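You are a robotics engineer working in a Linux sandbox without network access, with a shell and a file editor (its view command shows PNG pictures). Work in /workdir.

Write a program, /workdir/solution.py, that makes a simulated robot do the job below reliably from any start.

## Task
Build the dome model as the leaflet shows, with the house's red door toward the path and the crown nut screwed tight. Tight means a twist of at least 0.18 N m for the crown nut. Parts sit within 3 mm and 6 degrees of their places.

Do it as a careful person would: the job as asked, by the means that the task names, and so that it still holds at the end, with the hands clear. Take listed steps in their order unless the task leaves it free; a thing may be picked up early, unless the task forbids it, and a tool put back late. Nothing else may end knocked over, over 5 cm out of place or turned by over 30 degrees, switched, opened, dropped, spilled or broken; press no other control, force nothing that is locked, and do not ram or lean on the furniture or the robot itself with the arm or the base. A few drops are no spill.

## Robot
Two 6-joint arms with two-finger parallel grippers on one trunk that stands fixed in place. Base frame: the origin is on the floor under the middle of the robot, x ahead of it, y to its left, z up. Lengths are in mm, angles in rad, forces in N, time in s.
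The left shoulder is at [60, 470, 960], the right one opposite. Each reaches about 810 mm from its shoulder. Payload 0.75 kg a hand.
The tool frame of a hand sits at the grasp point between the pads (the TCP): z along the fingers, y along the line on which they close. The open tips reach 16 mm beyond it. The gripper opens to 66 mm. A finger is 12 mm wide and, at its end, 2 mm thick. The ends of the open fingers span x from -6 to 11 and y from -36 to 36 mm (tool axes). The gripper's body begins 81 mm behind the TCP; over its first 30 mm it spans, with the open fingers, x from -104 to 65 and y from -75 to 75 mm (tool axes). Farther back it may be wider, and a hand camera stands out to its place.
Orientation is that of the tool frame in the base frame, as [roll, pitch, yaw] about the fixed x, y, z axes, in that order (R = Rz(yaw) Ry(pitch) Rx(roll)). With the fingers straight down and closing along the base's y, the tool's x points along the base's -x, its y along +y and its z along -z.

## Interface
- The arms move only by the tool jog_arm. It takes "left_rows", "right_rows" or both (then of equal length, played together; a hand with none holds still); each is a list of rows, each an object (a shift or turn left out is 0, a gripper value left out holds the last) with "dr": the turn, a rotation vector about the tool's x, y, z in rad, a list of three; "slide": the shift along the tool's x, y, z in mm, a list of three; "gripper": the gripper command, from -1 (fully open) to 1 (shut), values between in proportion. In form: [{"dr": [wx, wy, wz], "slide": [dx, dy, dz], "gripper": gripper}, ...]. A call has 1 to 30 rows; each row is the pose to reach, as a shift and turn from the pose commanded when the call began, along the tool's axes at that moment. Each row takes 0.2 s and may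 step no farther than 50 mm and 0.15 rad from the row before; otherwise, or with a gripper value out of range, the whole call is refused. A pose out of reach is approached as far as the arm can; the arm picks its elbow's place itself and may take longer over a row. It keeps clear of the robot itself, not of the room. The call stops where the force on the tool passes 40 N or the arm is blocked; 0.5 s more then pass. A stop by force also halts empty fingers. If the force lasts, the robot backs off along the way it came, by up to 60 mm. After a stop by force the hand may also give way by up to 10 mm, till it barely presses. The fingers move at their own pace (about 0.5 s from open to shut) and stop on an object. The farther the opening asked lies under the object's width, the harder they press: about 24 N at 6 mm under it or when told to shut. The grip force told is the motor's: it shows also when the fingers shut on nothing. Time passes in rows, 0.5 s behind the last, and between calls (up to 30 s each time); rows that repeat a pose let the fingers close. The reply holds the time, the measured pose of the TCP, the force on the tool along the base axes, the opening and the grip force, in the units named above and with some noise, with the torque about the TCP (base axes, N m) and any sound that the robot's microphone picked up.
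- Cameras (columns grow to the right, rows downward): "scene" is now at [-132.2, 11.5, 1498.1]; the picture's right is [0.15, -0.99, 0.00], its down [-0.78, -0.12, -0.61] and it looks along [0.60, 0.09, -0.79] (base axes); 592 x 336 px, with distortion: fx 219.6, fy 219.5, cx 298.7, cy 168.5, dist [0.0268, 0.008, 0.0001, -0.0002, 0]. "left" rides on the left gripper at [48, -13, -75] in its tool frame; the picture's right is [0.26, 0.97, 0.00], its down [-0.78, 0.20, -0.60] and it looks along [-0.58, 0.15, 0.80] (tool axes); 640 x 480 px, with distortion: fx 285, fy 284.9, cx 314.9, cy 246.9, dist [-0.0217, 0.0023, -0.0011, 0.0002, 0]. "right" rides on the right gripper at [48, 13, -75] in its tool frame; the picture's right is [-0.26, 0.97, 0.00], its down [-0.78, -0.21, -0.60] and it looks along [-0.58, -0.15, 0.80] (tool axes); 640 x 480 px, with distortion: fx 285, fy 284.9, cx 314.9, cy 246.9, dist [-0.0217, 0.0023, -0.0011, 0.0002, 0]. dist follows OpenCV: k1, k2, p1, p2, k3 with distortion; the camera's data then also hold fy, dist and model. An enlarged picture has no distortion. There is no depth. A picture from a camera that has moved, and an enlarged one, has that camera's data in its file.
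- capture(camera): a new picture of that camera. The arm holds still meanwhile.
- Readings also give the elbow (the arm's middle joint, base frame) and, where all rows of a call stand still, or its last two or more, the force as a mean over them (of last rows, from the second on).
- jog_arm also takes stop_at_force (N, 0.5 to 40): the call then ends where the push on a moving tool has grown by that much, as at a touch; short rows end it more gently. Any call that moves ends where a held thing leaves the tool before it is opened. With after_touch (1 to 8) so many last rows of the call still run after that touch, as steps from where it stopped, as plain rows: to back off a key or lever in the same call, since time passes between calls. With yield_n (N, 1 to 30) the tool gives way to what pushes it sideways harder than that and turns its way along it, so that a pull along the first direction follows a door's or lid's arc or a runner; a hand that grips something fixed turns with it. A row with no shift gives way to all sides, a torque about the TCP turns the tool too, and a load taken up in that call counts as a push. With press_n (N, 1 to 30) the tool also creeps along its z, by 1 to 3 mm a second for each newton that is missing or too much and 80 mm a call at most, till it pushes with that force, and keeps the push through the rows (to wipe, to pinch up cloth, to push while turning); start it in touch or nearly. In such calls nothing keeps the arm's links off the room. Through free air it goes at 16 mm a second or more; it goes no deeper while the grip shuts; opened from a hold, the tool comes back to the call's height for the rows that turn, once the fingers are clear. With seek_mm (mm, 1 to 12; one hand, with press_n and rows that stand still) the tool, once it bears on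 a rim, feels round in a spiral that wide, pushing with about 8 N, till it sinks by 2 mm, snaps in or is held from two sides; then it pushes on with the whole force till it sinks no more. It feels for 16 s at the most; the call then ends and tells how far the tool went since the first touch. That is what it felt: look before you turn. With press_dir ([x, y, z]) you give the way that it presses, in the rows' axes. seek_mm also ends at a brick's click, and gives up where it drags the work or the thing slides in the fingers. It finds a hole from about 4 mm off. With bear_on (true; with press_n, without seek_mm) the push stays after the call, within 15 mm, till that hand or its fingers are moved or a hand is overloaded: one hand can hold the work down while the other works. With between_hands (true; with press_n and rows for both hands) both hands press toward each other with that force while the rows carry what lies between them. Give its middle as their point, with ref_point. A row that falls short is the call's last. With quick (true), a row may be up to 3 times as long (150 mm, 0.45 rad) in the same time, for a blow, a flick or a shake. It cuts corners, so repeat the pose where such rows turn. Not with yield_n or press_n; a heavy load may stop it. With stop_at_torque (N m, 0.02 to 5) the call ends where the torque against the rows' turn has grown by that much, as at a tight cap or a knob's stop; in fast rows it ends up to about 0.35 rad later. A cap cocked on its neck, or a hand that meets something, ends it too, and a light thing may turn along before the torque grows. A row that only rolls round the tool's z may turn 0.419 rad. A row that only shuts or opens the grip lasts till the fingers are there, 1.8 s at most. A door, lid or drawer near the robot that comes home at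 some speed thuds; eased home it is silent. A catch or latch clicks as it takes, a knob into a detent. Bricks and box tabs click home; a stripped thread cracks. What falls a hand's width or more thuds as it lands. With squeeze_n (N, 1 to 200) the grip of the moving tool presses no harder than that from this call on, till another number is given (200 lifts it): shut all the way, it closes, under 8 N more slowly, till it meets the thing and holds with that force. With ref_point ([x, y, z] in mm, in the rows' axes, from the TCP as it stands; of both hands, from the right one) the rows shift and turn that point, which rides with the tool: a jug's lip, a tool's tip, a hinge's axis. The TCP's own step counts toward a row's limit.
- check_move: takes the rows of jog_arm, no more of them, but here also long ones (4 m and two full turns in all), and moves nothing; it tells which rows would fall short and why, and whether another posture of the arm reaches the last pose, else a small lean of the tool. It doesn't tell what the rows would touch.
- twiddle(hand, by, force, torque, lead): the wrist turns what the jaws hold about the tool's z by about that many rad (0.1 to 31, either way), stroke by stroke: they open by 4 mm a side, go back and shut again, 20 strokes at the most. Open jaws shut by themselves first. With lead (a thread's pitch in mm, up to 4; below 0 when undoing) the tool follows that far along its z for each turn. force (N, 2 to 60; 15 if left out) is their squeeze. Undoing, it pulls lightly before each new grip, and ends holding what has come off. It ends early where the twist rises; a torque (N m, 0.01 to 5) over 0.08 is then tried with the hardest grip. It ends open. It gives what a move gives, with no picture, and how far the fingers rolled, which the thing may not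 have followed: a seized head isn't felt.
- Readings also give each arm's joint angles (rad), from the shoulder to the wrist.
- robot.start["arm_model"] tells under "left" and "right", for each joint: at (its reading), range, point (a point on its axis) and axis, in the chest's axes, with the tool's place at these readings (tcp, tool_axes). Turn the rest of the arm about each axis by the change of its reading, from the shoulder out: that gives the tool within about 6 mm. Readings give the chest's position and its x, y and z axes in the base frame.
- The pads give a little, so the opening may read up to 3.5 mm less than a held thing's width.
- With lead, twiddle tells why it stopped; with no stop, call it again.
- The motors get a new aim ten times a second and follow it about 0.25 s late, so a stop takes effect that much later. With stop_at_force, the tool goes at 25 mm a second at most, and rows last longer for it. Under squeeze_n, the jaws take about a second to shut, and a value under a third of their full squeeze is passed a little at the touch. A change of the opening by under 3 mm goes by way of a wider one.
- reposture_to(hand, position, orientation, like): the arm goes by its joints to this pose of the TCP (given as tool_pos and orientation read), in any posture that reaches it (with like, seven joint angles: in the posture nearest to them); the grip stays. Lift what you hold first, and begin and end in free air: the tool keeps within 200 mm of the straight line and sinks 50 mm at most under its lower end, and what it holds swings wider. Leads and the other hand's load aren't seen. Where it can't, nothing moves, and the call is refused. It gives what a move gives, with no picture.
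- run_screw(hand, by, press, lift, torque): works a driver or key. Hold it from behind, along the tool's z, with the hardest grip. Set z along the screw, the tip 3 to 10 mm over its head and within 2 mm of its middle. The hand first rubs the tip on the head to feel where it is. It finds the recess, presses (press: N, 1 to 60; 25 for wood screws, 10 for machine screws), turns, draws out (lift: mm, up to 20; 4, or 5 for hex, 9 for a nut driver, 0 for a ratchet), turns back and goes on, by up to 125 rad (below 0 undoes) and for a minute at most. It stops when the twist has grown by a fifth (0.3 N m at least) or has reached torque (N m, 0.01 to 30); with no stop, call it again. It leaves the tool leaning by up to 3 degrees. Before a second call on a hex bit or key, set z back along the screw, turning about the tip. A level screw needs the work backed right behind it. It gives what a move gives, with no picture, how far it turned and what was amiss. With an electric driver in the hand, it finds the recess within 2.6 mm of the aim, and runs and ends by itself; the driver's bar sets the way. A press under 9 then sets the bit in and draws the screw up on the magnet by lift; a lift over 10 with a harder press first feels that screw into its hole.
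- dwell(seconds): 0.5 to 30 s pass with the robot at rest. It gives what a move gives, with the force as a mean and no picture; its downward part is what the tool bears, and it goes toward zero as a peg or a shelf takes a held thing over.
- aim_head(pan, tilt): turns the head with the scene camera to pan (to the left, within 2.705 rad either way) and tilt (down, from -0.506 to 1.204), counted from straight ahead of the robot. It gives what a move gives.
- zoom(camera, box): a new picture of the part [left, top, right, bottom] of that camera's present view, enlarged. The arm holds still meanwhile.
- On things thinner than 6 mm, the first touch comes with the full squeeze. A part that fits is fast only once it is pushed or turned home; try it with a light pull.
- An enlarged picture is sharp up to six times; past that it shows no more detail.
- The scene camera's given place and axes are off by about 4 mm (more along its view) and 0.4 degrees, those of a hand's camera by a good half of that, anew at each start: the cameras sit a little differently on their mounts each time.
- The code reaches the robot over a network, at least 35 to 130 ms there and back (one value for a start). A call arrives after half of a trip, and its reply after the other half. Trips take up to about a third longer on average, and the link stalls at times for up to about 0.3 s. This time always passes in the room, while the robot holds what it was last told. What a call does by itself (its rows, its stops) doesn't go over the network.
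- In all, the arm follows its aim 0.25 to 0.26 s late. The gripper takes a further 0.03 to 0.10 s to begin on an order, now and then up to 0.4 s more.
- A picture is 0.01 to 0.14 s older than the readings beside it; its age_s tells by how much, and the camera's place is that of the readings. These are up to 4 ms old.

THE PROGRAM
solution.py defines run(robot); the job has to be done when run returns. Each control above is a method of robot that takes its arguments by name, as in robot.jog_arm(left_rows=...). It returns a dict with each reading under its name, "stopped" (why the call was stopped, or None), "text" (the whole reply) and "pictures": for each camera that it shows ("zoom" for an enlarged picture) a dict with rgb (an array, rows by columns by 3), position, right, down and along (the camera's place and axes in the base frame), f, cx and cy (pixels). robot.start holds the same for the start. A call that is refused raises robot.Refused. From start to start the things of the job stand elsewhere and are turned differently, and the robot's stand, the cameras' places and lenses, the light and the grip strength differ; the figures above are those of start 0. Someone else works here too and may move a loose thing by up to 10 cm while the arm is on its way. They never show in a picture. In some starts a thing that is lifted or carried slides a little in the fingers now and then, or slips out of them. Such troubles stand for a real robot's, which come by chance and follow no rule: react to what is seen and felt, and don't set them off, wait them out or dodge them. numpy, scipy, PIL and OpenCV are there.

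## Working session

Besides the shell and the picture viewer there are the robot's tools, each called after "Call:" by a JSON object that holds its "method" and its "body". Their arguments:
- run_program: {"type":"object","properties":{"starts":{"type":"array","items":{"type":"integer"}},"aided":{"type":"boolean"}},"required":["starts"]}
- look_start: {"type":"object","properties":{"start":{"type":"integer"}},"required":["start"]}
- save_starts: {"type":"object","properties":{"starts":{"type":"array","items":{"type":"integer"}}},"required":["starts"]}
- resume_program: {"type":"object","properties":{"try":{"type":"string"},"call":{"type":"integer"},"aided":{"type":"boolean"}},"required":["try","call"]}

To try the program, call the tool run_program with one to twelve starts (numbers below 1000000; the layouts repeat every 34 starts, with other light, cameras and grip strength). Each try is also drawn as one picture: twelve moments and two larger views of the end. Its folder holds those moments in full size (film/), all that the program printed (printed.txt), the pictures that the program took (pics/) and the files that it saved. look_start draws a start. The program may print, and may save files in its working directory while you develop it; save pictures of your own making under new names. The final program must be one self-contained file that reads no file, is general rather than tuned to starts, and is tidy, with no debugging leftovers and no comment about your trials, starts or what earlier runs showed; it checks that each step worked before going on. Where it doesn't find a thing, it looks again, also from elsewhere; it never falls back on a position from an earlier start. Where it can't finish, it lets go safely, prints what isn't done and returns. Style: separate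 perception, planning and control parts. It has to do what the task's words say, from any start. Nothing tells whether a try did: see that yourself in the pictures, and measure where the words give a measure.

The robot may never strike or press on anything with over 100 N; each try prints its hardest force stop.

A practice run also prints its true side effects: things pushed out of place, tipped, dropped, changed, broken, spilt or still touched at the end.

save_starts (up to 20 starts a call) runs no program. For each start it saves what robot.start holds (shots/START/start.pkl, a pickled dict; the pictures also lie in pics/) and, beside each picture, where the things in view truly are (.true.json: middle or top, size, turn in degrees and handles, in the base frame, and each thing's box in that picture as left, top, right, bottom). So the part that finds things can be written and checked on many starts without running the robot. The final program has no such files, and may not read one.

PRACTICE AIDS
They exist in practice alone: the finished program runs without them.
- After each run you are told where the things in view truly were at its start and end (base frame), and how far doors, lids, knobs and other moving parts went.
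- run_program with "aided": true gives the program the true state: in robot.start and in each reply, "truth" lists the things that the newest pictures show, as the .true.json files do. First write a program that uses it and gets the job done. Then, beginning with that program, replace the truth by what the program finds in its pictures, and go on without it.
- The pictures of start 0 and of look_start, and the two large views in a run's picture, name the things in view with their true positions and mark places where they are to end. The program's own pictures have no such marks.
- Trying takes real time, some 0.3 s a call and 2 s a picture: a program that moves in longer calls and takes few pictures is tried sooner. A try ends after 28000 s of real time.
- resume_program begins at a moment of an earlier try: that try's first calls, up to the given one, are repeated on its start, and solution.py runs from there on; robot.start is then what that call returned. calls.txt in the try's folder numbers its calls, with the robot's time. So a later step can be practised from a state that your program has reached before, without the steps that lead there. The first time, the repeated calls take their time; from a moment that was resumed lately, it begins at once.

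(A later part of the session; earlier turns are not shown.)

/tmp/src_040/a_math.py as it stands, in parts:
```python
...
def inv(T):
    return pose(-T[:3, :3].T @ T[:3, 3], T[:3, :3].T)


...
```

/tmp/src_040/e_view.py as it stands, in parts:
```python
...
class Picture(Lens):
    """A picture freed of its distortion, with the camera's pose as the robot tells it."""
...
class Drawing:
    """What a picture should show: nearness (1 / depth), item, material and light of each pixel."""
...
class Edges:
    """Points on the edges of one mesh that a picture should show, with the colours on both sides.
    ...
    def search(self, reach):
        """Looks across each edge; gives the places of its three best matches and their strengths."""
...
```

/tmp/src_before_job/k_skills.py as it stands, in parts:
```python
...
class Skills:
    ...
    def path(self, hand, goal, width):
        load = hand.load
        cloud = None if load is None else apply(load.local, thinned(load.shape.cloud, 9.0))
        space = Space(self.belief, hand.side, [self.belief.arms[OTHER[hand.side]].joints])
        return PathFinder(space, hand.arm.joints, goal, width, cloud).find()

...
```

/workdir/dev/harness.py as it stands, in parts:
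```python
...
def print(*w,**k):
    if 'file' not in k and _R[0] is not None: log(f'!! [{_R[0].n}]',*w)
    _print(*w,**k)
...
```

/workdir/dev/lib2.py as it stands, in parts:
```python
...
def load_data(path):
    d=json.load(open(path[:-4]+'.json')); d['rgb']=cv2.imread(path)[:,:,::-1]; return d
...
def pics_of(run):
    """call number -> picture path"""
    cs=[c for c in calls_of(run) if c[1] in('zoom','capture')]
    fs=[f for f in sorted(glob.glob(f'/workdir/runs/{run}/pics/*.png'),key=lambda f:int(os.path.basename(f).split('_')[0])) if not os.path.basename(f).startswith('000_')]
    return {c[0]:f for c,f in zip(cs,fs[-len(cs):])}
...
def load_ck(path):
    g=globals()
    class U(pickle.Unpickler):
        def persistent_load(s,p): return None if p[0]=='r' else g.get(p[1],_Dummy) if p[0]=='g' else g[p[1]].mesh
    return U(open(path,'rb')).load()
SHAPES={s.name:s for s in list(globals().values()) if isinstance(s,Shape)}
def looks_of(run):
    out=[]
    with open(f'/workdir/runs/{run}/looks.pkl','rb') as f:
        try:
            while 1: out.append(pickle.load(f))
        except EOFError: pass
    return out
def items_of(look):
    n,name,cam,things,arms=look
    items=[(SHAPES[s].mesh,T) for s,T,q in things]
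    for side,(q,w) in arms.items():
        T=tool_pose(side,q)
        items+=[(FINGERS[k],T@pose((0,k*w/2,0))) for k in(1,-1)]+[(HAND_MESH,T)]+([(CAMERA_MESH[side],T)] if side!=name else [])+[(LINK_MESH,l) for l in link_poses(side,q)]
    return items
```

```bash
cd /workdir; cat dev/lib2.py dev/v.py dev/replay.py dev/harness.py; cat src/g_find.py
```

```text
import sys, json, glob, pickle, os, time
for f in sorted(glob.glob('/workdir/src/*.py')): exec(compile(open(f).read(),f,'exec'))
np.set_printoptions(precision=3, suppress=True, linewidth=190)
def load_data(path):
    d=json.load(open(path[:-4]+'.json')); d['rgb']=cv2.imread(path)[:,:,::-1]; return d
def overlay(pic,cam,items,scale=1,gamma=1,robot=True):
    dr=Drawing(pic,cam,items); im=cv2.resize((255*(pic.rgb[:,:,::-1]/255.)**gamma).astype(np.uint8),None,fx=scale,fy=scale,interpolation=cv2.INTER_CUBIC)
    for m,T in items:
        e=Edges(dr,m,inv(cam)@T,spacing=4,most=5000)
        for p in e.pixel: cv2.circle(im,tuple(np.round(((p+0.5)*scale-0.5)*16).astype(int)),9,(255,255,0),-1,cv2.LINE_AA,4)
    if robot:
        mk=(dr.material[dr.face]>=MATERIALS.index('robot')).astype(np.uint8); mk=cv2.resize(mk,None,fx=scale,fy=scale,interpolation=cv2.INTER_NEAREST)
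        im[cv2.morphologyEx(mk,cv2.MORPH_GRADIENT,np.ones((2,2)))>0]=(0,0,255)
    return im
def tile(ims,cols):
    h=max(i.shape[0] for i in ims); w=max(i.shape[1] for i in ims); rows=(len(ims)+cols-1)//cols
    M=np.zeros((rows*h,cols*w,3),np.uint8)
    for k,i in enumerate(ims): M[k//cols*h:k//cols*h+i.shape[0],k%cols*w:k%cols*w+i.shape[1]]=i
    return M
def calls_of(run):
    out=[]
    with open(f'/workdir/runs/{run}/calls.pkl','rb') as f:
        try:
            while 1: out.append(pickle.load(f))
        except EOFError: pass
    return out
def pics_of(run):
    """call number -> picture path"""
    cs=[c for c in calls_of(run) if c[1] in('zoom','capture')]
    fs=[f for f in sorted(glob.glob(f'/workdir/runs/{run}/pics/*.png'),key=lambda f:int(os.path.basename(f).split('_')[0])) if not os.path.basename(f).startswith('000_')]
    return {c[0]:f for c,f in zip(cs,fs[-len(cs):])}
class _Dummy: pass
def load_ck(path):
    g=globals()
    class U(pickle.Unpickler):
        def persistent_load(s,p): return None if p[0]=='r' else g.get(p[1],_Dummy) if p[0]=='g' else g[p[1]].mesh
    return U(open(path,'rb')).load()
SHAPES={s.name:s for s in list(globals().values()) if isinstance(s,Shape)}
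def looks_of(run):
    out=[]
    with open(f'/workdir/runs/{run}/looks.pkl','rb') as f:
        try:
            while 1: out.append(pickle.load(f))
        except EOFError: pass
    return out
def items_of(look):
    n,name,cam,things,arms=look
    items=[(SHAPES[s].mesh,T) for s,T,q in things]
    for side,(q,w) in arms.items():
        T=tool_pose(side,q)
        items+=[(FINGERS[k],T@pose((0,k*w/2,0))) for k in(1,-1)]+[(HAND_MESH,T)]+([(CAMERA_MESH[side],T)] if side!=name else [])+[(LINK_MESH,l) for l in link_poses(side,q)]
    return items
import sys; sys.path.insert(0,'/workdir/dev')
from lib2 import *
# v.py cols scale run:n[,n..] ... ; a trailing r = raw
cols,scale=int(sys.argv[1]),float(sys.argv[2]); ims=[]
for a in sys.argv[3:]:
    run,ns=a.split(':'); P=pics_of(run); LK={l[0]:l for l in looks_of(run)}
    for n in ns.split(','):
        raw=n.endswith('r'); n=int(n.rstrip('r')); pic=Picture(load_data(P[n]))
        im=overlay(pic,LK[n][2],items_of(LK[n])[:len(LK[n][3])] if False else items_of(LK[n]),1,0.8,robot=False) if n in LK and not raw else pic.rgb[:,:,::-1].copy()
        im=cv2.resize(im,None,fx=scale,fy=scale,interpolation=cv2.INTER_AREA); cv2.putText(im,f'{run[-2:]}:{n}',(4,14),0,.5,(0,0,255),1); ims.append(im)
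cv2.imwrite('/tmp/a.png',tile(ims,cols))
"""Replay(run, n): recorded replies as a robot; moments(run, ck, hooks) replays with the code that made the run."""
import sys, json, glob, pickle, os, time, copy
SRC=os.environ.get('SRC','/workdir/src')
exec(open('/workdir/dev/lib2.py').read().replace("'/workdir/src/*.py'","SRC+'/*.py'"))
class Done(Exception): pass
class Replay:
    class Refused(Exception): pass
    def __init__(s,run,n,last=10**6): s.n,s.last=n,last; s.C={c[0]:c for c in calls_of(run)}; s.P=pics_of(run)
    def __getattr__(s,name):
        def f(**a):
            s.n+=1
            if s.n>s.last or s.n not in s.C or s.C[s.n][1]!=name: raise Done(s.n)
            r=dict(s.C[s.n][3])
            if s.n in s.P: r['pictures']={'zoom' if name=='zoom' else a['camera']:load_data(s.P[s.n])}
            return r
        return f
def replay(run,n,last=10**6):
    job=load_ck(f'/workdir/runs/{run}/ck_{n}.pkl'); R=job.skills.link.robot=Replay(run,n,last); return job,R
def dump(obj,path):
    ids={}
    for k,v in list(globals().items()):
        if isinstance(v,Shape): ids[id(v)]=('g',k); ids[id(v.mesh)]=('m',k)
        elif isinstance(v,type) and v.__module__==Shape.__module__: ids[id(v)]=('g',k)
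    class P(pickle.Pickler):
        def persistent_id(s,o): return ('r',) if isinstance(o,Replay) else ids.get(id(o))
    with open(path,'wb') as f: P(f).dump(obj)
def picture_of(run,n,gain,cache={}):
    if run not in cache: cache[run]=pics_of(run)
    p=Picture(load_data(cache[run][n])); p.gain=gain; return p
def tw(T): return to_twist(T)*np.r_[1,1,1,[1/DEG]*3]
# ---- dev harness (not part of the final program)
import pickle as _pickle, glob as _glob, json as _json, os as _os, time as _time, traceback as _tb
np.set_printoptions(precision=2, suppress=True, linewidth=220)
NAMES={'plywood rib':RIB,'model tree':TREE,'dome mast':MAST,'model house':HOUSE,'house roof':ROOF,'pink hoop':HOOP,'crown nut':NUT}
OVERLAYS=CHECKPOINTS=True; CK=None; _LOG=[None]; _R=[None]
def log(*w):
    if _LOG[0] is None: _LOG[0]=open('log.txt','w',1)
    print(*w,file=_LOG[0])
_print=print
def print(*w,**k):
    if 'file' not in k and _R[0] is not None: log(f'!! [{_R[0].n}]',*w)
    _print(*w,**k)
class Logged:
    def __init__(s,robot,first=0): s.r=robot; s.start=robot.start; s.Refused=robot.Refused; s.n=first; s.f=open('calls.pkl','wb'); _R[0]=s
    def __getattr__(s,name):
        def f(**a):
            t=_time.time(); r=getattr(s.r,name)(**a); s.n+=1
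            _pickle.dump((s.n,name,a,{k:v for k,v in r.items() if k!='pictures'},_time.time()-t),s.f); s.f.flush()
            odd=[l for l in r.get('text','').split('\n') if 'sound' in l or 'heard' in l]
            if odd or r.get('stopped'): log(f'   [{s.n}] !',r.get('stopped'),*odd)
            return r
        return f
def _globals_by_id():
    d={}
    for k,v in list(globals().items()):
        if isinstance(v,Shape): d[id(v)]=('g',k); d[id(v.mesh)]=('m',k)
        elif isinstance(v,type) and v.__module__==Shape.__module__: d[id(v)]=('g',k)
    return d
def checkpoint(robot,state,tag):
    ids=_globals_by_id()
    class P(_pickle.Pickler):
        def persistent_id(s,o): return ('r',) if o is robot else ids.get(id(o))
    keep={k:(l.rgb,l.smooth) for k,l in state.eyes.lenses.items()}
    for l in state.eyes.lenses.values(): l.rgb=l.smooth=None
    if CHECKPOINTS:
        with open(f'ck_{robot.n}.pkl','wb') as f: P(f).dump(state)
    for k,l in state.eyes.lenses.items(): l.rgb,l.smooth=keep[k]
    log(f'== checkpoint {robot.n} {tag}')
def load_checkpoint(robot,path):
    class U(_pickle.Unpickler):
        def persistent_load(s,p): return robot if p[0]=='r' else globals()[p[1]] if p[0]=='g' else globals()[p[1]].mesh
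    robot.n=int(path.split('ck_')[-1][:-4]); return U(open(path,'rb')).load()
def _overlay(pic,cam,items,gamma=0.8):
    dr=Drawing(pic,cam,items); im=(255*(pic.rgb[:,:,::-1]/255.)**gamma).astype(np.uint8).copy()
    for m,T in items:
        e=Edges(dr,m,inv(cam)@T,spacing=5,most=5000)
        for p in e.pixel: cv2.circle(im,tuple(np.round(p*16).astype(int)),9,(255,255,0),-1,cv2.LINE_AA,4)
    return im
def tw(T): return to_twist(T)*np.r_[1,1,1,[1/DEG]*3]
def _wrap(cls,name,after,before=lambda *a,**k:None):
    old=getattr(cls,name)
    def new(*a,**k):
        b=before(*a,**k); r=old(*a,**k); after(r,b,*a,**k); return r
    setattr(cls,name,new)
def _after_look(f,b,s,name,things,point=None,radius=None):
    n=_R[0].n
    log(f'   [{n}] look {name}:',' '.join(f'{t.shape.name}:{m.quality:.2f}/{m.plain_count()}' for t,m in f.results.items()))
    _pickle.dump((n,name,f.camera_pose,[(t.shape.name,t.pose,f.results[t].quality if t in f.results else None) for t in s.belief.things],{k:(a.joints,a.width) for k,a in s.belief.arms.items()}),open('looks.pkl','ab'))
_wrap(Eyes,'look',_after_look)
def _show(tag): return lambda r,b,s,*a,**k: log(f'   [{_R[0].n}] {tag}',tw(s.offset),'stray %.1f'%s.place.stray(s.offset),r if r is not None else '')
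for _k in('line_up','enter','seat','rock','measure'): _wrap(Insertion,_k,_show(_k))
_wrap(Insertion,'release',lambda r,b,s: log('   placed',s.place.name,tw(s.place.offset(s.thing)),'misfit %.2f'%s.place.misfit(s.thing)))
_wrap(Skills,'see_load',lambda r,b,s,h,*a,**k: log('   in hand',tw(pose(-PAD)@h.load.local@inv(b)@pose(PAD)),'w',h.arm.width),lambda s,h,*a,**k:h.load and h.load.local)
_wrap(Skills,'close_on',lambda r,b,s,h,t,hold: log(f'   [{_R[0].n}] grip',h.arm.width,hold.width,s.link.reply[h.side+'_grip_force'],tw(t.local@hold.tool)))
for _k in('pick','onward'): _wrap(Router,_k,lambda r,b,s,*a: log(f'[{_R[0].n}] step',s.thing.shape.name,r.kind,'%.2f'%r.cost,*((r.hold.side,apply(r.hold.tool,PAD),r.hold.width) if r.hold else ()),'%.1fs'%(_time.time()-b)),lambda *a:_time.time())
_wrap(Screwing,'get_ready',lambda r,b,s: log('   swing',s.swing.side,s.swing.lean/DEG,s.swing.first/DEG,s.swing.last/DEG,s.watcher))
_wrap(Screwing,'stroke',lambda r,b,s,a: log(f'   [{_R[0].n}] stroke %.0f to %.0f twist %.2f w %.1f'%(a/DEG,s.turn/DEG,s.twist,s.hand.arm.width),s.skills.link.reply[s.hand.side+'_grip_force'],apply(s.hand.arm.pose,PAD)-apply(s.tool(s.turn),PAD)))
_wrap(Screwing,'measure',lambda r,b,s,a: log('   nut',r,s.nut.local[2,3].round(2),'mast',tw(s.mast.local)[:5],'base',tw(s.belief.base.local)[[0,1,5]]))
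_wrap(Job,'inspect',lambda r,b,s: log('   inspect',*['%s %.2f'%(p.name,p.misfit(t)) for p,t in b.items()]),lambda s:dict(s.filled))
_wrap(Job,'work',lambda *a:None,lambda s: checkpoint(_R[0],s,getattr(s.next_place(),'name','screw')))
_wrap(Job,'recover',lambda *a:None,lambda s: checkpoint(_R[0],s,'recover'))
_admit=admit
def admit(belief,name,picture,thing,guesses,leaning=()):
    r=_admit(belief,name,picture,thing,guesses,leaning); log(f'   [{_R[0].n}] admit {name}',thing.shape.name,r,np.array([g[0] for g in guesses]),np.array([g[0] for g in leaning]),*((thing.middle,thing.pose[2,:3],round(yaw_of(thing.pose)/DEG)) if r else ())); return r
_fif=find_in_fingers
def find_in_fingers(belief,fits,thing,more=()):
    b=thing.local; r=_fif(belief,fits,thing,more)
    if r is not fits: log(f'   [{_R[0].n}] SLID',thing.shape.name,tw(pose(-PAD)@thing.local@inv(b)@pose(PAD)),*[f'{f.name}:{f.results[thing].quality:.2f}>{g.results[thing].quality:.2f}' for f,g in zip(fits,r) if thing in f.results and thing in g.results])
    return r
_run=run
def run(robot):
    robot=Logged(robot)
    try:
        if CK:
            job=load_checkpoint(robot,CK); job.belief.take_readings(robot.start); job.begin=lambda:None
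            if 'resumed' in globals(): resumed(job)
            del job.begin; Job.begin=lambda s:None; job.run(); job.finish()
        else: _run(robot)
    except Exception: log(_tb.format_exc()); raise
_bear=find_bearings
def find_bearings(belief,side,picture):
    r=_bear(belief,side,picture); P=belief.P; st=belief.snapshot(); f=Fit(belief,side,picture).run(belief.things); belief.P=P; belief.restore(st)
    log(f'   [{_R[0].n}] bearings {side}',r,belief.arms[side].errors[0]/DEG,' '.join(f'{t.shape.name}:{m.quality:.2f}/{m.plain_count()}' for t,m in f.results.items())); return r
# =============================================================================
# Perception: finding things whose pose is not known
# =============================================================================

COLOURED = np.flatnonzero((np.linalg.norm(HUES, axis=1) > 0.3) & (BRIGHTNESS > 50))


def likeness(hues, material):
    """How like a coloured material each of some hues is, from 0 to 1."""
    own, size = HUES[material], norm(HUES[material])
    along, across = hues @ own / size ** 2, hues @ (own[1], -own[0]) / size
    return np.clip(np.minimum(4 * along - 1.4, 4.5 - 2.5 * along), 0, 1) / (1 + (across / (0.09 + 0.1 * size)) ** 4)


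def grounded(shape, R):
    """The pose of a shape that is turned by R and touches the plane z = 0, with its middle over the origin."""
    return pose((*-(R @ shape.centre)[:2], -(shape.mesh.points @ R[2]).min()), R)


@functools.lru_cache(None)
def rest_poses(shape):
    """The ways in which a shape can stand or lie on the plane z = 0; upright first."""
    hull, weight, downs = ConvexHull(shape.mesh.points), shape.cloud.mean(0), [] if shape is RIB else [-UP]
    turns = [rot_z(k * 2 * np.pi / (shape.symmetry or 60)) for k in range(shape.symmetry or 60)]
    for plane in hull.equations if shape not in (BASE, RACK, HOOP) else ():
        down, height = plane[:3], -(plane[:3] @ weight + plane[3])
        under = weight + down * height
        stable = (hull.equations @ np.append(under, 1)).max() < 1e-3 and (shape is not RIB or abs(down[1]) > 0.9)
        if stable and all((turn @ down) @ other < 0.97 for turn in turns for other in downs):
            downs.append(down)
    tilts = [np.diag([1.0, -1, -1]) if down[2] > 0.9999 else turn_between(down, -UP) for down in downs]
    return [grounded(shape, R) for R in tilts]


def support_height(belief, point):
    """How high above the table a thing stands at a point."""
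    if belief.base.known and norm(apply(inv(belief.base.pose), point)[:2]) < BASE_RADIUS:
        return TURF
    xy = apply(inv(belief.rack.pose), point)[:2]
    return PLATE * (belief.rack.known and any(np.all((low < xy + 7) & (xy - 7 < high)) for low, high in RACK_PLATES))


class Search:
    """Looks for a thing in a picture by its colours and outline, where the known things do not explain them."""

    def __init__(self, belief, name, picture):
        self.belief, self.picture = belief, picture
        self.camera = belief.cameras[name].pose @ belief.take_camera(name, picture)
        self.known = Drawing(picture, self.camera, belief.items(name))
        self.hues = hue_of(picture.smooth * picture.gain)

    def explained(self, material):
        """Where a known thing of about this colour shows."""
        alike = likeness(HUES, material) > 0.15
        return cv2.dilate(alike[self.known.material[self.known.face]].astype(np.uint8), np.ones((5, 5))) > 0

    def blobs(self, shape):
        """The pixels of each patch in the colour of a shape, the largest first."""
        material = MATERIALS.index(shape.material)
        mask = (likeness(self.hues, material) > 0.5) & ~self.explained(material)
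        mask = cv2.morphologyEx(mask.astype(np.uint8), cv2.MORPH_CLOSE, np.ones((3, 3)))
        _, labels, stats, _ = cv2.connectedComponentsWithStats(mask)
        largest = 1 + np.argsort(-stats[1:, cv2.CC_STAT_AREA])[:25]
        return [np.argwhere(labels == i)[:, ::-1] for i in largest if stats[i, cv2.CC_STAT_AREA] > 12]

    def at_height(self, rays, z):
        """Where rays in the base's axes meet a level plane."""
        return self.camera[:3, 3] + rays * (z - self.camera[2, 3]) / np.minimum(rays[..., 2:], -0.02)

    def rays(self, pixels):
        return self.picture.rays(pixels) @ self.camera[:3, :3].T

    def turf_middle(self):
        """The middle of the largest patch of turf, at the distance at which it has the turf's size."""
        for pixels in self.blobs(BASE)[:1]:
            eye = self.camera[:3, 3]
            offsets = self.at_height(self.rays(pixels), eye[2] - 100) - eye
            middle, radius = cv2.minEnclosingCircle(offsets[:, :2].astype(np.float32))
            return eye + np.append(middle, -100) * (BASE_RADIUS - 5) / radius
        return None

    def spots(self, shape):
        """Points on the table at which there is enough of a shape's colour."""
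        spots, table = [], self.belief.table.pose[:3, 3]
        for pixels in self.blobs(shape):
            middle = (pixels.min(0) + pixels.max(0)) / 2
            point = self.at_height(self.rays(middle), table[2] + min(shape.centre[2], 60))
            area = len(pixels) * (norm(point - self.camera[:3, 3]) / self.picture.f) ** 2
            within = 170 < point[0] < table[0] + 280 and abs(point[1] - table[1]) < 720
            if within and area > 120 and all(norm(point - spot) > 0.5 * shape.radius for spot in spots):
                spots.append(point)
        return spots

    def window(self, point, radius, size, materials):
        """A view straight at a ball of twice a radius: its lens, its pose and the evidence for each material.

        The evidence is 1 where the colour shows, -1 where it lacks and 0 where the picture cannot tell.
        """
        ray = point - self.camera[:3, 3]
        view = pose(self.camera[:3, 3], turn_between(self.camera[:3, 2], unit(ray)) @ self.camera[:3, :3])
        lens = Lens((4 * size + 1,) * 2, size * norm(ray) / radius, (2 * size,) * 2)
        rays = lens.rays(np.moveaxis(np.indices(lens.size)[::-1], 0, -1)) @ (inv(self.camera) @ view)[:3, :3].T
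        pixels = self.picture.project(rays)
        index, hues = self.known.index(pixels), hue_of(self.picture.colours(pixels))
        depth = apply(inv(self.camera), point)[2] - 0.4 * radius
        shows = self.picture.inside(pixels) & (self.known.nearness[index] * depth < 1)
        evidence = {}
        for material in materials:
            shown = np.where(shows, 2 * likeness(hues, material) - 1, 0)
            evidence[material] = np.where(self.explained(material)[index], np.minimum(shown, 0), shown).astype(np.float32)
        return lens, view, evidence

    def floor(self, thing, point):
        """The height of what a thing stands on at a point."""
        return self.belief.table.pose[2, 3] + support_height(self.belief, point) * (thing.shape not in (BASE, RACK))

    def best_of(self, thing, rest, point, yaws):
        """Slides the outlines of a thing, turned by each yaw, over the picture: (score, yaw, its middle)."""
        belief, shape = self.belief, thing.shape
        riders = [other for other in belief.kit if thing in other.carriers and other.found]
        parts = [(part.mesh, inv(thing.pose) @ part.pose) for part in [thing, *riders]]
        materials = np.intersect1d(np.concatenate([mesh.materials for mesh, _ in parts]), COLOURED)
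        floor = self.floor(thing, point)
        point = self.at_height(point - self.camera[:3, 3], floor + apply(rest, shape.centre)[2])
        size = 50 if shape.radius > 70 else 26
        lens, view, evidence = self.window(point, 1.1 * shape.radius + 4, size, materials)
        small = Lens((2 * size + 1,) * 2, lens.f, (size, size))
        any_colour = np.maximum(np.maximum.reduce(list(evidence.values())), 0)
        best = (-np.inf, 0.0, point)
        for yaw in yaws:
            T = pose((*point[:2], floor), rot_z(yaw)) @ rest
            drawing = Drawing(small, view, [(mesh, T @ local) for mesh, local in parts])
            shown, covered = drawing.material[drawing.face], (drawing.face > 0).astype(np.uint8)
            rim = cv2.dilate(covered, np.ones((9, 9))) - cv2.dilate(covered, np.ones((3, 3)))
            pairs = [(-any_colour, rim)] + [(evidence[material], shown == material) for material in materials]
            scores = sum(cv2.matchTemplate(image, mask.astype(np.float32), cv2.TM_CCORR) for image, mask in pairs)
            _, score, _, at = cv2.minMaxLoc(scores)
            score /= np.isin(shown, materials).sum() + 1
            if score > best[0]:
                best = (score, yaw, self.at_height(view[:3, :3] @ lens.rays(np.add(at, size)), point[2]))
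        return best

    def guesses(self, thing, point, rests):
        """For each way of resting, the best (score, pose) of a thing near a point."""
        shape, guesses = thing.shape, []
        for rest in rests:
            symmetry = shape.symmetry if abs(rest[2, 2]) > 0.999 else 1
            yaws = np.arange(0, 360 / symmetry, 10) * DEG if symmetry else np.zeros(1)
            score, yaw, middle = self.best_of(thing, rest, point, yaws)
            if score > -0.1:
                score, yaw, middle = self.best_of(thing, rest, middle, yaw + np.arange(-4, 5) * 3 * DEG if symmetry else yaws)
            guesses.append((score, pose(middle - apply(rest, shape.centre)[2] * UP, rot_z(yaw)) @ rest))
        return guesses

    def tumble(self, thing, T):
        """Tilts and raises a pose step by step while that suits the picture better; gives (score, pose)."""
        def attempt(R, lift):
            rest = shifted(grounded(shape, R), lift * UP)
            score, _, middle = self.best_of(thing, rest, apply(T, shape.centre), [0])
            return score - lift / 2000, pose(middle - R @ shape.centre, R), lift

        shape = thing.shape
        score, T, lift = attempt(T[:3, :3], max(apply(T, shape.mesh.points)[:, 2].min() - self.floor(thing, T[:3, 3]), 0))
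        for angle in np.array([16, 16, 12, 12, 8, 8, 8, 5, 5, 5, 3, 3, 3]) * DEG:
            moves = [(rot(axis * angle) @ T[:3, :3], lift) for axis in (*np.eye(3), *-np.eye(3))]
            moves += [(T[:3, :3], max(lift + rise * angle, 0)) for rise in (-150, 150) if shape is HOOP]
            score, T, lift = max([(score, T, lift)] + [attempt(*move) for move in moves], key=lambda found: found[0])
        return score, T

    def leanings(self, thing, point, guesses):
        """The best (score, pose) of a thing that leans on something; the hoop may also hang on the model."""
        if thing.shape is HOOP:
            hanging = [shifted(grounded(HOOP, rot_y(tilt * DEG)), lift * UP) for tilt in (0, 18, 40) for lift in (0, 45, 90)]
            guesses = self.guesses(thing, point, hanging)
        return [self.tumble(thing, T) for score, T in sorted(guesses, key=lambda guess: -guess[0])[:3] if score > -0.3]


def try_poses(belief, thing, parent, trials, merit, least=-np.inf):
    """Puts a thing in several poses and keeps the best, if it scores more than a least; tells whether one did.

    A trial is a score, a pose, how doubtful that is, and the axes of this doubt. merit fits the thing and adds to the score.
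    """
    before, P, was = belief.snapshot(), belief.P, (thing.parent, thing.found)
    outcome = None
    for score, T, sigmas, axes in trials:
        belief.P = P.copy()
        belief.put(thing, parent, inv(parent.pose) @ T, np.zeros(6))
        belief.loosen(thing, sigmas, inv(T) @ axes)
        score += merit()
        if score > least:
            least, outcome = score, (belief.snapshot(), belief.P)
        belief.restore(before)
    thing.parent, thing.found = (parent, True) if outcome else was
    state, belief.P = outcome or (before, P)
    belief.restore(state)
    return outcome is not None


def admit(belief, name, picture, thing, guesses, leaning=()):
    """Takes a thing as found if one of the best guesses of its pose holds, at rest or leaning; tells whether one did.

    Colours do not tell how the mast is turned about its shaft, nor which end of the house is which.
    """
    def merit():
        fit = Fit(belief, name, picture).run([thing])
        if not fit.saw(thing, 14):
            return -np.inf
        match = fit.results[thing]
        return match.overall if thing.shape is MAST else match.quality - 5 * fit.blotchiness(thing)

    floor = 0.1 if thing.shape in (BASE, RACK) else 3
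    tilts = [floor / 3 if T[2, 2] > 0.999 else 3 for _, T in guesses]
    guesses = [(score, T, spread((5, 5, floor), (tilt, tilt, 5))) for (score, T), tilt in zip(guesses, tilts)]
    guesses += [(score - 0.1, T, spread(11, 5)) for score, T in leaning]
    least, trials = max(0.25, max(score for score, _, _ in guesses) - 0.15), []
    for score, T, sigmas in guesses:
        middle = pose(apply(T, thing.shape.centre))
        poses = {MAST: [T @ pose(R=rot_z(turn)) for turn in np.arange(0, 60, 12) * DEG],
                 HOUSE: [T, middle @ pose(R=rot_z(np.pi)) @ inv(middle) @ T]}.get(thing.shape, [T])
        trials += [(score, T, sigmas, middle) for T in poses if score > least]
    return try_poses(belief, thing, belief.table, trials, merit)


def find_in_fingers(belief, fits, thing, more=()):
    """Where a held thing matches some fits ill, tries whether it has slid or swung between the fingers.

    Gives the fits as they are then.
    """
    def support(fits):
        matches = [fit.results[thing] for fit in fits if fit.showed(thing, 14)]
        return sum((match.quality - 0.4) * np.sqrt(match.plain_count() / 60 / len(fits)) for match in matches)

    def merit():
        own_last = sorted(fits, key=lambda fit: fit.name == thing.parent.side)
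        return support([Fit(belief, fit.name, fit.picture).run([thing]) for fit in own_last])

    pad = thing.parent.pose @ pose(PAD)
    trials = [(-0.1 * abs(turn), pad @ pose(R=rot_y(turn)) @ inv(pad) @ thing.pose, spread((7, 1, 7), (2, 5, 2)), pad)
              for turn in np.arange(-40, 50, 10) * DEG]
    doubtful = any(fit.results[thing].quality < 0.62 for fit in fits if fit.showed(thing, 14))
    if doubtful and try_poses(belief, thing, thing.parent, trials, merit, support(fits) + 0.12):
        return [Fit(belief, fit.name, fit.picture).run([thing, *more]) for fit in fits]
    return fits


def find_bearings(belief, side, picture):
    """Fits an arm of which little is known to a view of the base, from several guesses of its wrist's roll."""
    before, P = belief.snapshot(), belief.P
    outcomes = [(0, before, P)]
    for roll in np.array([0, -6, 6, -12, 12]) * DEG:
        belief.P = P
        belief.restore(before, roll * (np.arange(len(P)) == belief.arms[side].index[5]))
        fit = Fit(belief, side, picture).run(belief.things)
        if fit.saw(belief.base, 100):
            score = sum(match.quality * match.plain_count() for match in fit.results.values())
            outcomes.append((score * (1 - 0.5 * abs(roll)), belief.snapshot(), belief.P))
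    _, state, belief.P = max(outcomes, key=lambda outcome: outcome[0])
    belief.restore(state)
    return len(outcomes) > 1


def door_side(fit, house):
    """1 if a picture shows the door where it is believed to be, -1 if on the other side, 0 if it cannot tell."""
    drawing = Drawing(fit.picture, fit.camera_pose, fit.belief.items(fit.name))
    T = inv(fit.camera_pose) @ house.pose
    for side in (1, -1):
        points = apply(T, [(x, -17 * side, z) for x in (-3, 0, 3) for z in range(10, 24, 2)])
        pixels = fit.picture.project(points)
        free = fit.picture.inside(pixels) & (np.abs(1 / (drawing.nearness[drawing.index(pixels)] + 1e-9) - points[:, 2]) < 5)
        if side * T[:3, 1] @ unit(points[0]) > 0.2 and free.sum() >= 9:
            hues = hue_of(fit.picture.colours(pixels[None, free]))
            red, yellow = (likeness(hues, MATERIALS.index(name)).mean() for name in ("red", "yellow"))
            if abs(red - yellow) > 0.5:
                return side if red > yellow else -side
    return 0
```

```bash
cd /workdir; ls runs | tail -30; grep -n "" runs/040_start23/log.txt | sed -n '1,400p' | grep -n -i -B3 -A3 "setback" | head -150
```

```text
033_start53
034_start37
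035_start17
036_start52
037_start34
037_start36
037_start38
037_start43
037_start46
037_start49
037_start50
037_start51
037_start69
037_start76
037_start85
037_start86
038_start69
039_start43
040_start20
040_start21
040_start22
040_start23
040_start24
040_start25
040_start26
040_start27
040_start28
040_start29
040_start30
040_start31
237-237:   in hand [-0.29  0.16  1.06 -0.11  2.19  0.15] w 4.8
238-238:   [295] look right: base:0.77/295 rib:0.16/168 mast:0.68/84 roof:0.56/63 rack:0.82/53 house:0.42/13 rib:0.87/13
239-239:   [296] look right: rib:0.16/167
240:240:!! [296] Setback: the right hand does not see the rib where it was
241-241:== checkpoint 296 recover
242-242:   [301] look scene: base:0.76/293 rack:0.76/248 mast:0.77/47 rib:0.83/40 rib:0.87/38 house:0.36/36 rib:0.86/36 rib:0.86/34 roof:0.58/22 rib:0.82/21 tree:0.81/14 tree:0.76/14
243-243:   [302] look scene: base:0.73/302 hoop:0.86/147 mast:0.78/42 house:0.28/30 nut:0.84/26 roof:0.54/24 rib:0.80/17 tree:0.80/13
--
252-252:   in hand [-1.69 -0.1   2.04 -0.19  2.07  0.14] w 4.8
253-253:   [312] look right: base:0.79/297 rib:0.15/166 mast:0.70/94 roof:0.60/63 rack:0.81/53 house:0.52/21 rib:0.87/16
254-254:   [313] look right: rib:0.16/162
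255:255:!! [313] Setback: the right hand does not see the rib where it was
256-256:== checkpoint 313 recover
257-257:   [318] look scene: base:0.73/292 rack:0.75/254 mast:0.80/42 rib:0.83/40 rib:0.87/38 rib:0.86/37 rib:0.86/34 house:0.43/32 roof:0.59/23 rib:0.83/21 tree:0.80/14 tree:0.80/14
258-258:   [319] look scene: base:0.74/299 hoop:0.86/147 mast:0.81/41 house:0.28/26 nut:0.84/25 roof:0.44/24 rib:0.85/17 tree:0.80/13 tree:0.78/13
--
267-267:   in hand [-0.21  0.12 -0.33 -0.16  0.49 -0.23] w 4.8
268-268:   [329] look right: base:0.76/291 rib:0.16/171 mast:0.67/86 roof:0.59/61 rack:0.78/52 house:0.63/20 rib:0.78/20
269-269:   [330] look right: rib:0.19/163
270:270:!! [330] Setback: the right hand does not see the rib where it was
271-271:== checkpoint 330 recover
272-272:   [334] look scene: base:0.75/290 rack:0.76/248 mast:0.78/44 rib:0.84/40 rib:0.87/38 rib:0.85/37 rib:0.86/34 house:0.41/30 rib:0.81/23 roof:0.55/22 tree:0.81/14 tree:0.80/14
273-273:   [335] look scene: base:0.73/298 hoop:0.86/148 mast:0.78/40 house:0.32/26 roof:0.47/25 nut:0.84/25 rib:0.78/21 tree:0.80/13 tree:0.81/13
--
282-282:   in hand [ 0.03 -0.03  0.14  0.23 -0.31  0.09] w 4.8
283-283:   [345] look right: base:0.76/298 rib:0.16/164 mast:0.69/79 roof:0.58/59 rack:0.78/28 rib:0.87/21 house:0.58/21
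284-284:   [346] look right: rib:0.22/160
285:285:!! [346] Setback: the right hand does not see the rib where it was
286-286:== checkpoint 346 recover
287-287:   [350] look scene: base:0.75/294 rack:0.76/240 mast:0.85/40 rib:0.83/40 rib:0.85/39 rib:0.85/37 rib:0.86/33 house:0.42/30 roof:0.57/22 rib:0.83/21 tree:0.83/14 tree:0.80/14
288-288:   [351] look scene: base:0.73/299 hoop:0.86/149 mast:0.79/43 house:0.28/26 nut:0.84/25 roof:0.44/24 rib:0.85/17 tree:0.82/13 tree:0.79/13
--
297-297:   in hand [ 0.13 -0.09  0.51 -0.01  3.26  0.07] w 4.8
298-298:   [361] look right: base:0.79/298 rib:0.30/171 mast:0.74/85 roof:0.58/62 rack:0.79/58 house:0.59/20 rib:0.84/18
299-299:   [362] look right: rib:0.16/165
300:300:!! [362] Setback: the right hand does not see the rib where it was
301-301:== checkpoint 362 recover
302-302:   [367] look scene: base:0.75/288 rack:0.77/235 mast:0.85/40 rib:0.84/40 rib:0.85/39 rib:0.83/37 rib:0.86/33 house:0.41/30 roof:0.56/22 rib:0.83/22 tree:0.83/14 tree:0.81/14
303-303:   [368] look scene: base:0.75/298 hoop:0.86/149 mast:0.79/43 house:0.26/26 nut:0.84/26 roof:0.42/23 rib:0.84/17 tree:0.81/13
--
312-312:   in hand [-0.06 -0.06 -0.01 -0.08  0.14 -0.02] w 4.8
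313-313:   [378] look right: base:0.79/298 rib:0.17/165 mast:0.66/88 roof:0.59/63 rack:0.75/29 house:0.50/21 rib:0.84/18
314-314:   [379] look right: rib:0.17/166
315:315:!! [379] Setback: the right hand does not see the rib where it was
316-316:== checkpoint 379 recover
317-317:   [383] look scene: base:0.75/290 rack:0.76/238 mast:0.84/42 rib:0.83/40 rib:0.87/38 rib:0.85/37 rib:0.86/33 house:0.42/30 roof:0.56/22 rib:0.83/22 tree:0.82/14 tree:0.78/14
318-318:   [384] look scene: base:0.74/294 hoop:0.86/149 mast:0.77/44 house:0.32/26 roof:0.46/25 nut:0.84/25 rib:0.84/17 tree:0.78/13
--
327-327:   in hand [-0.7  -0.25  1.47 -0.31  8.41  0.2 ] w 4.8
328-328:   [394] look right: base:0.78/273 rib:0.19/157 mast:0.73/94 rack:0.79/79 roof:0.60/65 rib:0.49/9
329-329:   [395] look right: rib:0.30/158
330:330:!! [395] Setback: the right hand does not see the rib where it was
331-331:== checkpoint 395 recover
332-332:   [400] look scene: base:0.74/295 rack:0.75/244 mast:0.78/43 rib:0.81/40 rib:0.85/39 rib:0.83/37 house:0.42/36 rib:0.87/33 rib:0.81/23 roof:0.55/22 tree:0.80/14 tree:0.81/14
333-333:   [401] look scene: base:0.75/294 hoop:0.86/149 mast:0.81/41 house:0.36/27 nut:0.84/26 roof:0.57/21 rib:0.75/19 tree:0.79/13
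```

```bash
cd /workdir; python3 dev/v.py 2 1.2 040_start23:295,295r 040_start24:519,520
```

```text
(no output)
```

View /tmp/a.png

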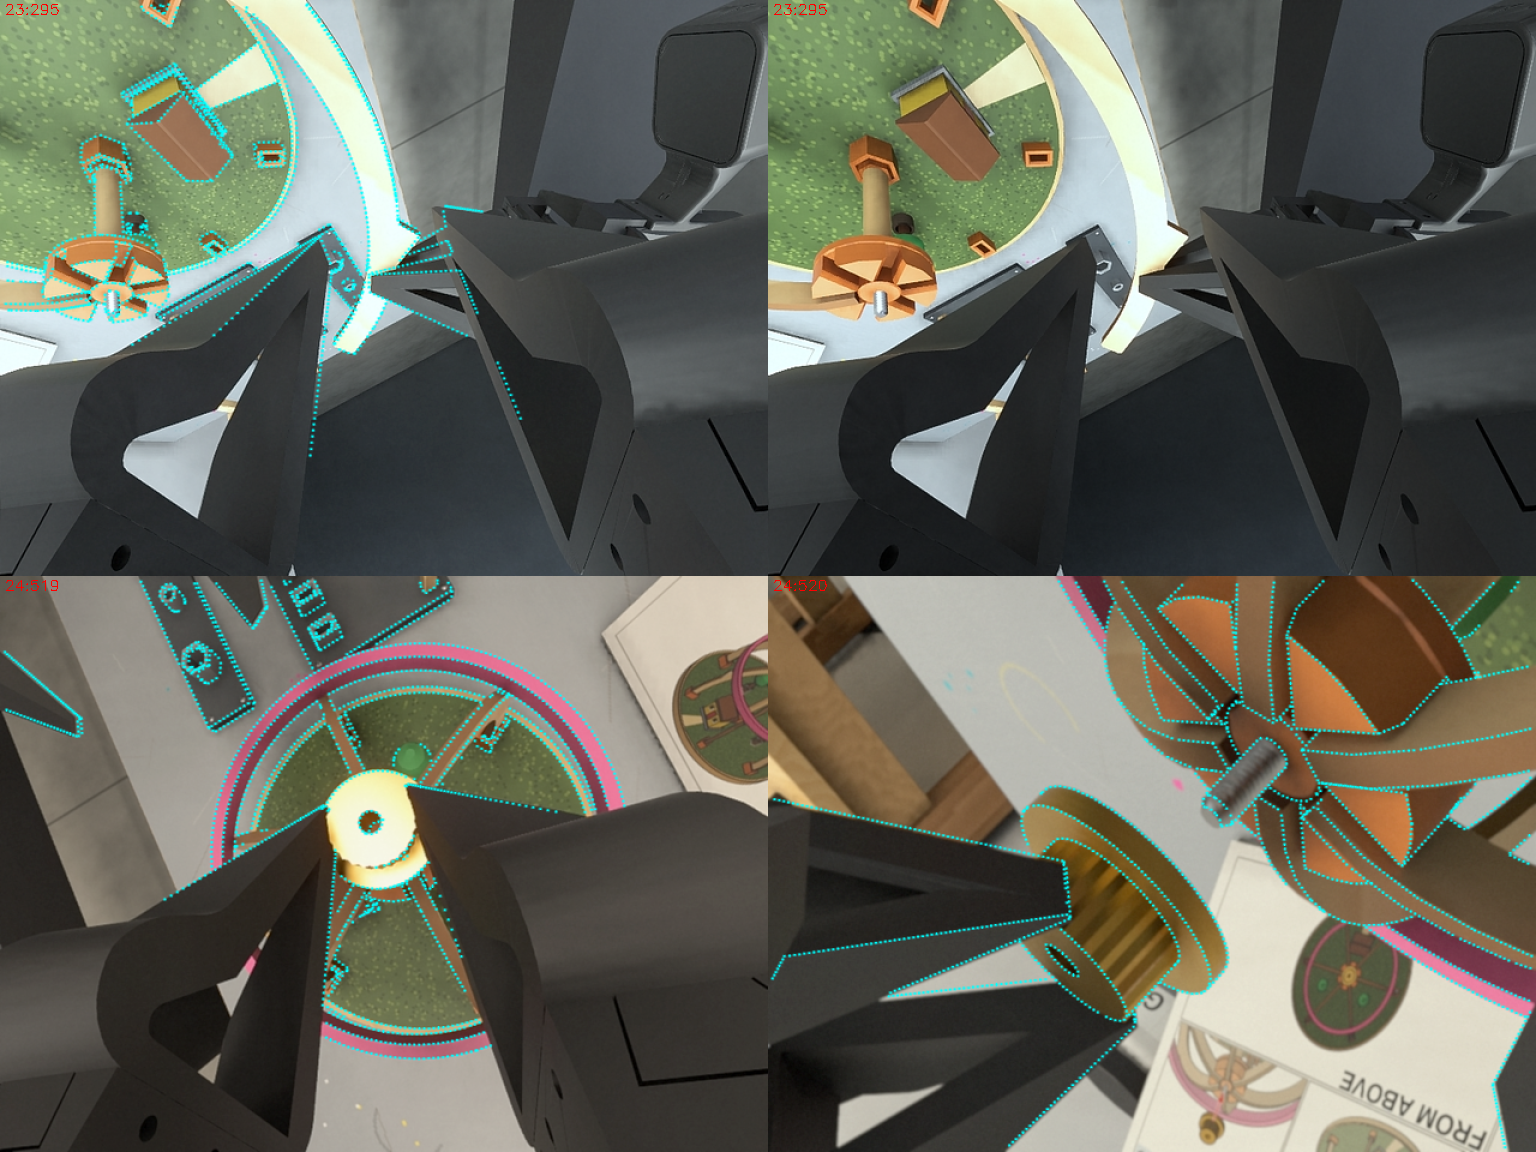

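```bash
cd /workdir; grep -n "HUES\|BRIGHTNESS\|MATERIALS" src/b_mesh.py src/c_shapes.py | head; sed -n 1,30p src/b_mesh.py; cat > /tmp/g1.py <<'E'
import sys; sys.path.insert(0,'/workdir/dev')
from lib2 import *
for run,n,shape in (('040_start23',295,'rib'),('040_start24',519,'nut')):
    P=pics_of(run); LK={l[0]:l for l in looks_of(run)}
    pic=Picture(load_data(P[n])); l=LK[n]
    ck=sorted(glob.glob(f'/workdir/runs/{run}/ck_*.pkl'))[0]; job=load_ck(ck); pic.gain=job.eyes.lenses[l[1]].gain; print('gain',pic.gain)
    items=items_of(l); dr=Drawing(pic,l[2],items)
    for s,T,q in l[3]:
        if s==shape and q is not None and q<0.3:
            e=Edges(dr,SHAPES[s].mesh,inv(l[2])@T)
            pl,st=e.search(4)
            for i in np.flatnonzero(e.plain)[::6 if shape=='rib' else 2]:
                a=pic.rgb[tuple(np.round(e.pixel[i]-3*e.normal[i]).astype(int)[::-1])]; b=pic.rgb[tuple(np.round(e.pixel[i]+3*e.normal[i]).astype(int)[::-1])]
                print(e.pixel[i].round(),e.hues[i].ravel(),a,b,pl[i,0].round(1),st[i,0].round(2))
E
python3 /tmp/g1.py
```

```text
src/b_mesh.py:14:MATERIALS = list(LOOKS)
src/b_mesh.py:15:BRIGHTNESS, HUES = np.array(list(LOOKS.values()))[:, 0], np.array(list(LOOKS.values()))[:, 1:]
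src/b_mesh.py:63:        self.materials.append(MATERIALS.index(material))

# =============================================================================
# Geometry: shapes
# =============================================================================

# The look of each material: its brightness where it faces up, and its hue (red against blue, green against both).
LOOKS = {
    "table": (150, 0, 0), "turf": (82, 0.26, 0.43), "wood": (160, 0.54, 0.11), "orange": (130, 1.1, 0.05),
    "bark": (60, 0.42, 0.02), "steel": (135, 0, 0), "sand": (185, 0.38, 0.1), "leaf": (90, -0.05, 0.87),
    "yellow": (150, 1.04, 0.55), "red": (95, 0.9, -0.52), "glass": (55, 0.17, 0.14), "tile": (85, 0.65, -0.08),
    "pink": (140, 0.4, -0.73), "brass": (135, 0.95, 0.37), "plate": (60, -0.04, -0.01), "hole": (22, 0.85, 0.2),
    "robot": (36, 0.03, 0), "finger": (36, 0.04, 0),
}
MATERIALS = list(LOOKS)
BRIGHTNESS, HUES = np.array(list(LOOKS.values()))[:, 0], np.array(list(LOOKS.values()))[:, 1:]


class Mesh:
    """Convex flat faces, counter-clockwise from outside, each of one material."""

    def __init__(self):
        self.points, self.faces, self.materials = [], [], []

    def loft(self, rings, material, bottom=False, top=False):
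        """Joins rings of points by quads; material is a name, or one name for each band."""
        start, n = len(self.points), len(rings[0])
        names = [material] * (len(rings) - 1) if isinstance(material, str) else material
        for ring in rings:
            self.points.extend(np.asarray(ring, float))
        for i, name in enumerate(names):
gain [1.066 0.982 0.958]
[295. 294.] [0.   0.   0.54 0.11] [78 80 77] [238 251 220] 0.9 0.36
[299. 289.] [0.   0.   0.54 0.11] [80 84 79] [240 254 230] 99.0 0.0
[305. 281.] [0.   0.   0.54 0.11] [91 91 86] [242 255 249] -4.4 0.0
[315. 266.] [0.   0.   0.54 0.11] [177 192 199] [238 254 253] 0.0 0.02
[322. 250.] [0.   0.   0.54 0.11] [187 198 203] [255 255 255] -99.0 0.0
[305. 221.] [0.54 0.11 0.   0.  ] [239 253 233] [188 204 212] -5.6 0.0
[332. 217.] [0.04 0.   0.54 0.11] [30 20  7] [234 230 183] 99.0 0.0
[306. 216.] [0.54 0.11 0.   0.  ] [238 255 234] [194 212 219] 99.0 0.0
[333. 182.] [0.   0.   0.54 0.11] [201 219 225] [251 255 255] 99.0 0.0
[331. 178.] [0.   0.   0.54 0.11] [201 217 224] [238 255 254] -2.1 0.0
[329. 161.] [0.   0.   0.54 0.11] [198 212 217] [239 255 229] -99.0 0.0
[328. 156.] [0.   0.   0.54 0.11] [194 207 210] [239 255 224] -99.0 0.0
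[299. 153.] [0.54 0.11 0.   0.  ] [239 253 248] [201 220 227] 99.0 0.0
[324. 139.] [0.   0.   0.54 0.11] [213 223 220] [236 253 232] -4.9 0.0
[295. 140.] [0.54 0.11 0.   0.  ] [240 255 221] [197 215 222] 99.0 0.0
[312.  98.] [0.   0.   0.54 0.11] [190 207 212] [238 254 233] -0.1 0.0
[292. 132.] [0.54 0.11 0.   0.  ] [239 254 219] [197 213 221] 99.0 0.0
[305.  83.] [0.   0.   0.54 0.11] [212 226 231] [239 255 231] -0.3 0.08
[304.  83.] [0.   0.   0.54 0.11] [181 190 190] [238 254 229] -1.3 0.07
[276.  97.] [0.54 0.11 0.   0.  ] [241 254 223] [195 211 219] 99.0 0.0
[288.  50.] [0.   0.   0.54 0.11] [206 219 225] [238 246 203] -0.1 0.28
[287.  51.] [0.   0.   0.54 0.11] [225 235 237] [238 246 202] -1.2 0.33
[261.  72.] [0.54 0.11 0.   0.  ] [238 251 215] [184 200 208] 99.0 0.0
[270.  22.] [0.   0.   0.54 0.11] [205 216 220] [238 250 211] -0.4 0.51
[270.  24.] [0.   0.   0.54 0.11] [116 120 112] [238 250 210] -1.6 0.09
[247.  53.] [0.54 0.11 0.   0.  ] [243 255 224] [167 181 187] -1.6 0.13
[263.  14.] [0.   0.   0.54 0.11] [154 158 152] [239 249 208] -1.7 0.22
[231.  34.] [0.54 0.11 0.   0.  ] [238 244 202] [155 166 173] -1.6 0.51
[211.  12.] [0.54 0.11 0.   0.  ] [236 236 188] [126 121 108] 1.0 0.71
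gain [0.936 0.99  1.085]
[336. 166.] [-0.05  0.87  0.95  0.37] [ 69 109  51] [247 224 128] -1.1 0.46
[327. 163.] [0.26 0.43 0.95 0.37] [66 76 34] [245 225 132] 99.0 0.0
[317. 162.] [0.26 0.43 0.95 0.37] [80 72 38] [246 232 143] 99.0 0.0
[307. 163.] [0.26 0.43 0.95 0.37] [72 60 26] [246 236 151] 99.0 0.0
[289. 170.] [0.26 0.43 0.95 0.37] [83 76 37] [246 244 169] 99.0 0.0
[281. 177.] [0.26 0.43 0.95 0.37] [81 72 35] [245 243 172] 99.0 0.0
[275. 184.] [0.26 0.43 0.95 0.37] [80 73 38] [244 243 173] 99.0 0.0
[286. 251.] [ 0.65 -0.08  0.95  0.37] [90 51 29] [124  85  29] 0.8 0.99
[317. 201.] [0.95 0.37 0.85 0.2 ] [245 244 208] [93 45  7] 0.3 0.09
[310. 195.] [0.95 0.37 0.85 0.2 ] [246 244 207] [90 42  4] -0.4 0.03
[301. 199.] [0.95 0.37 0.85 0.2 ] [246 245 210] [98 48  9] -0.6 0.12
[299. 209.] [0.95 0.37 0.85 0.2 ] [247 245 219] [91 45  7] -0.2 0.04
[307. 215.] [0.95 0.37 0.85 0.2 ] [245 244 221] [85 44  6] 0.7 0.05
[313. 205.] [0.85 0.2  1.1  0.05] [91 45  7] [129  70  34] -99.0 0.0
[307. 212.] [0.85 0.2  1.1  0.05] [84 46 17] [126  74  38] -6.8 0.0
```

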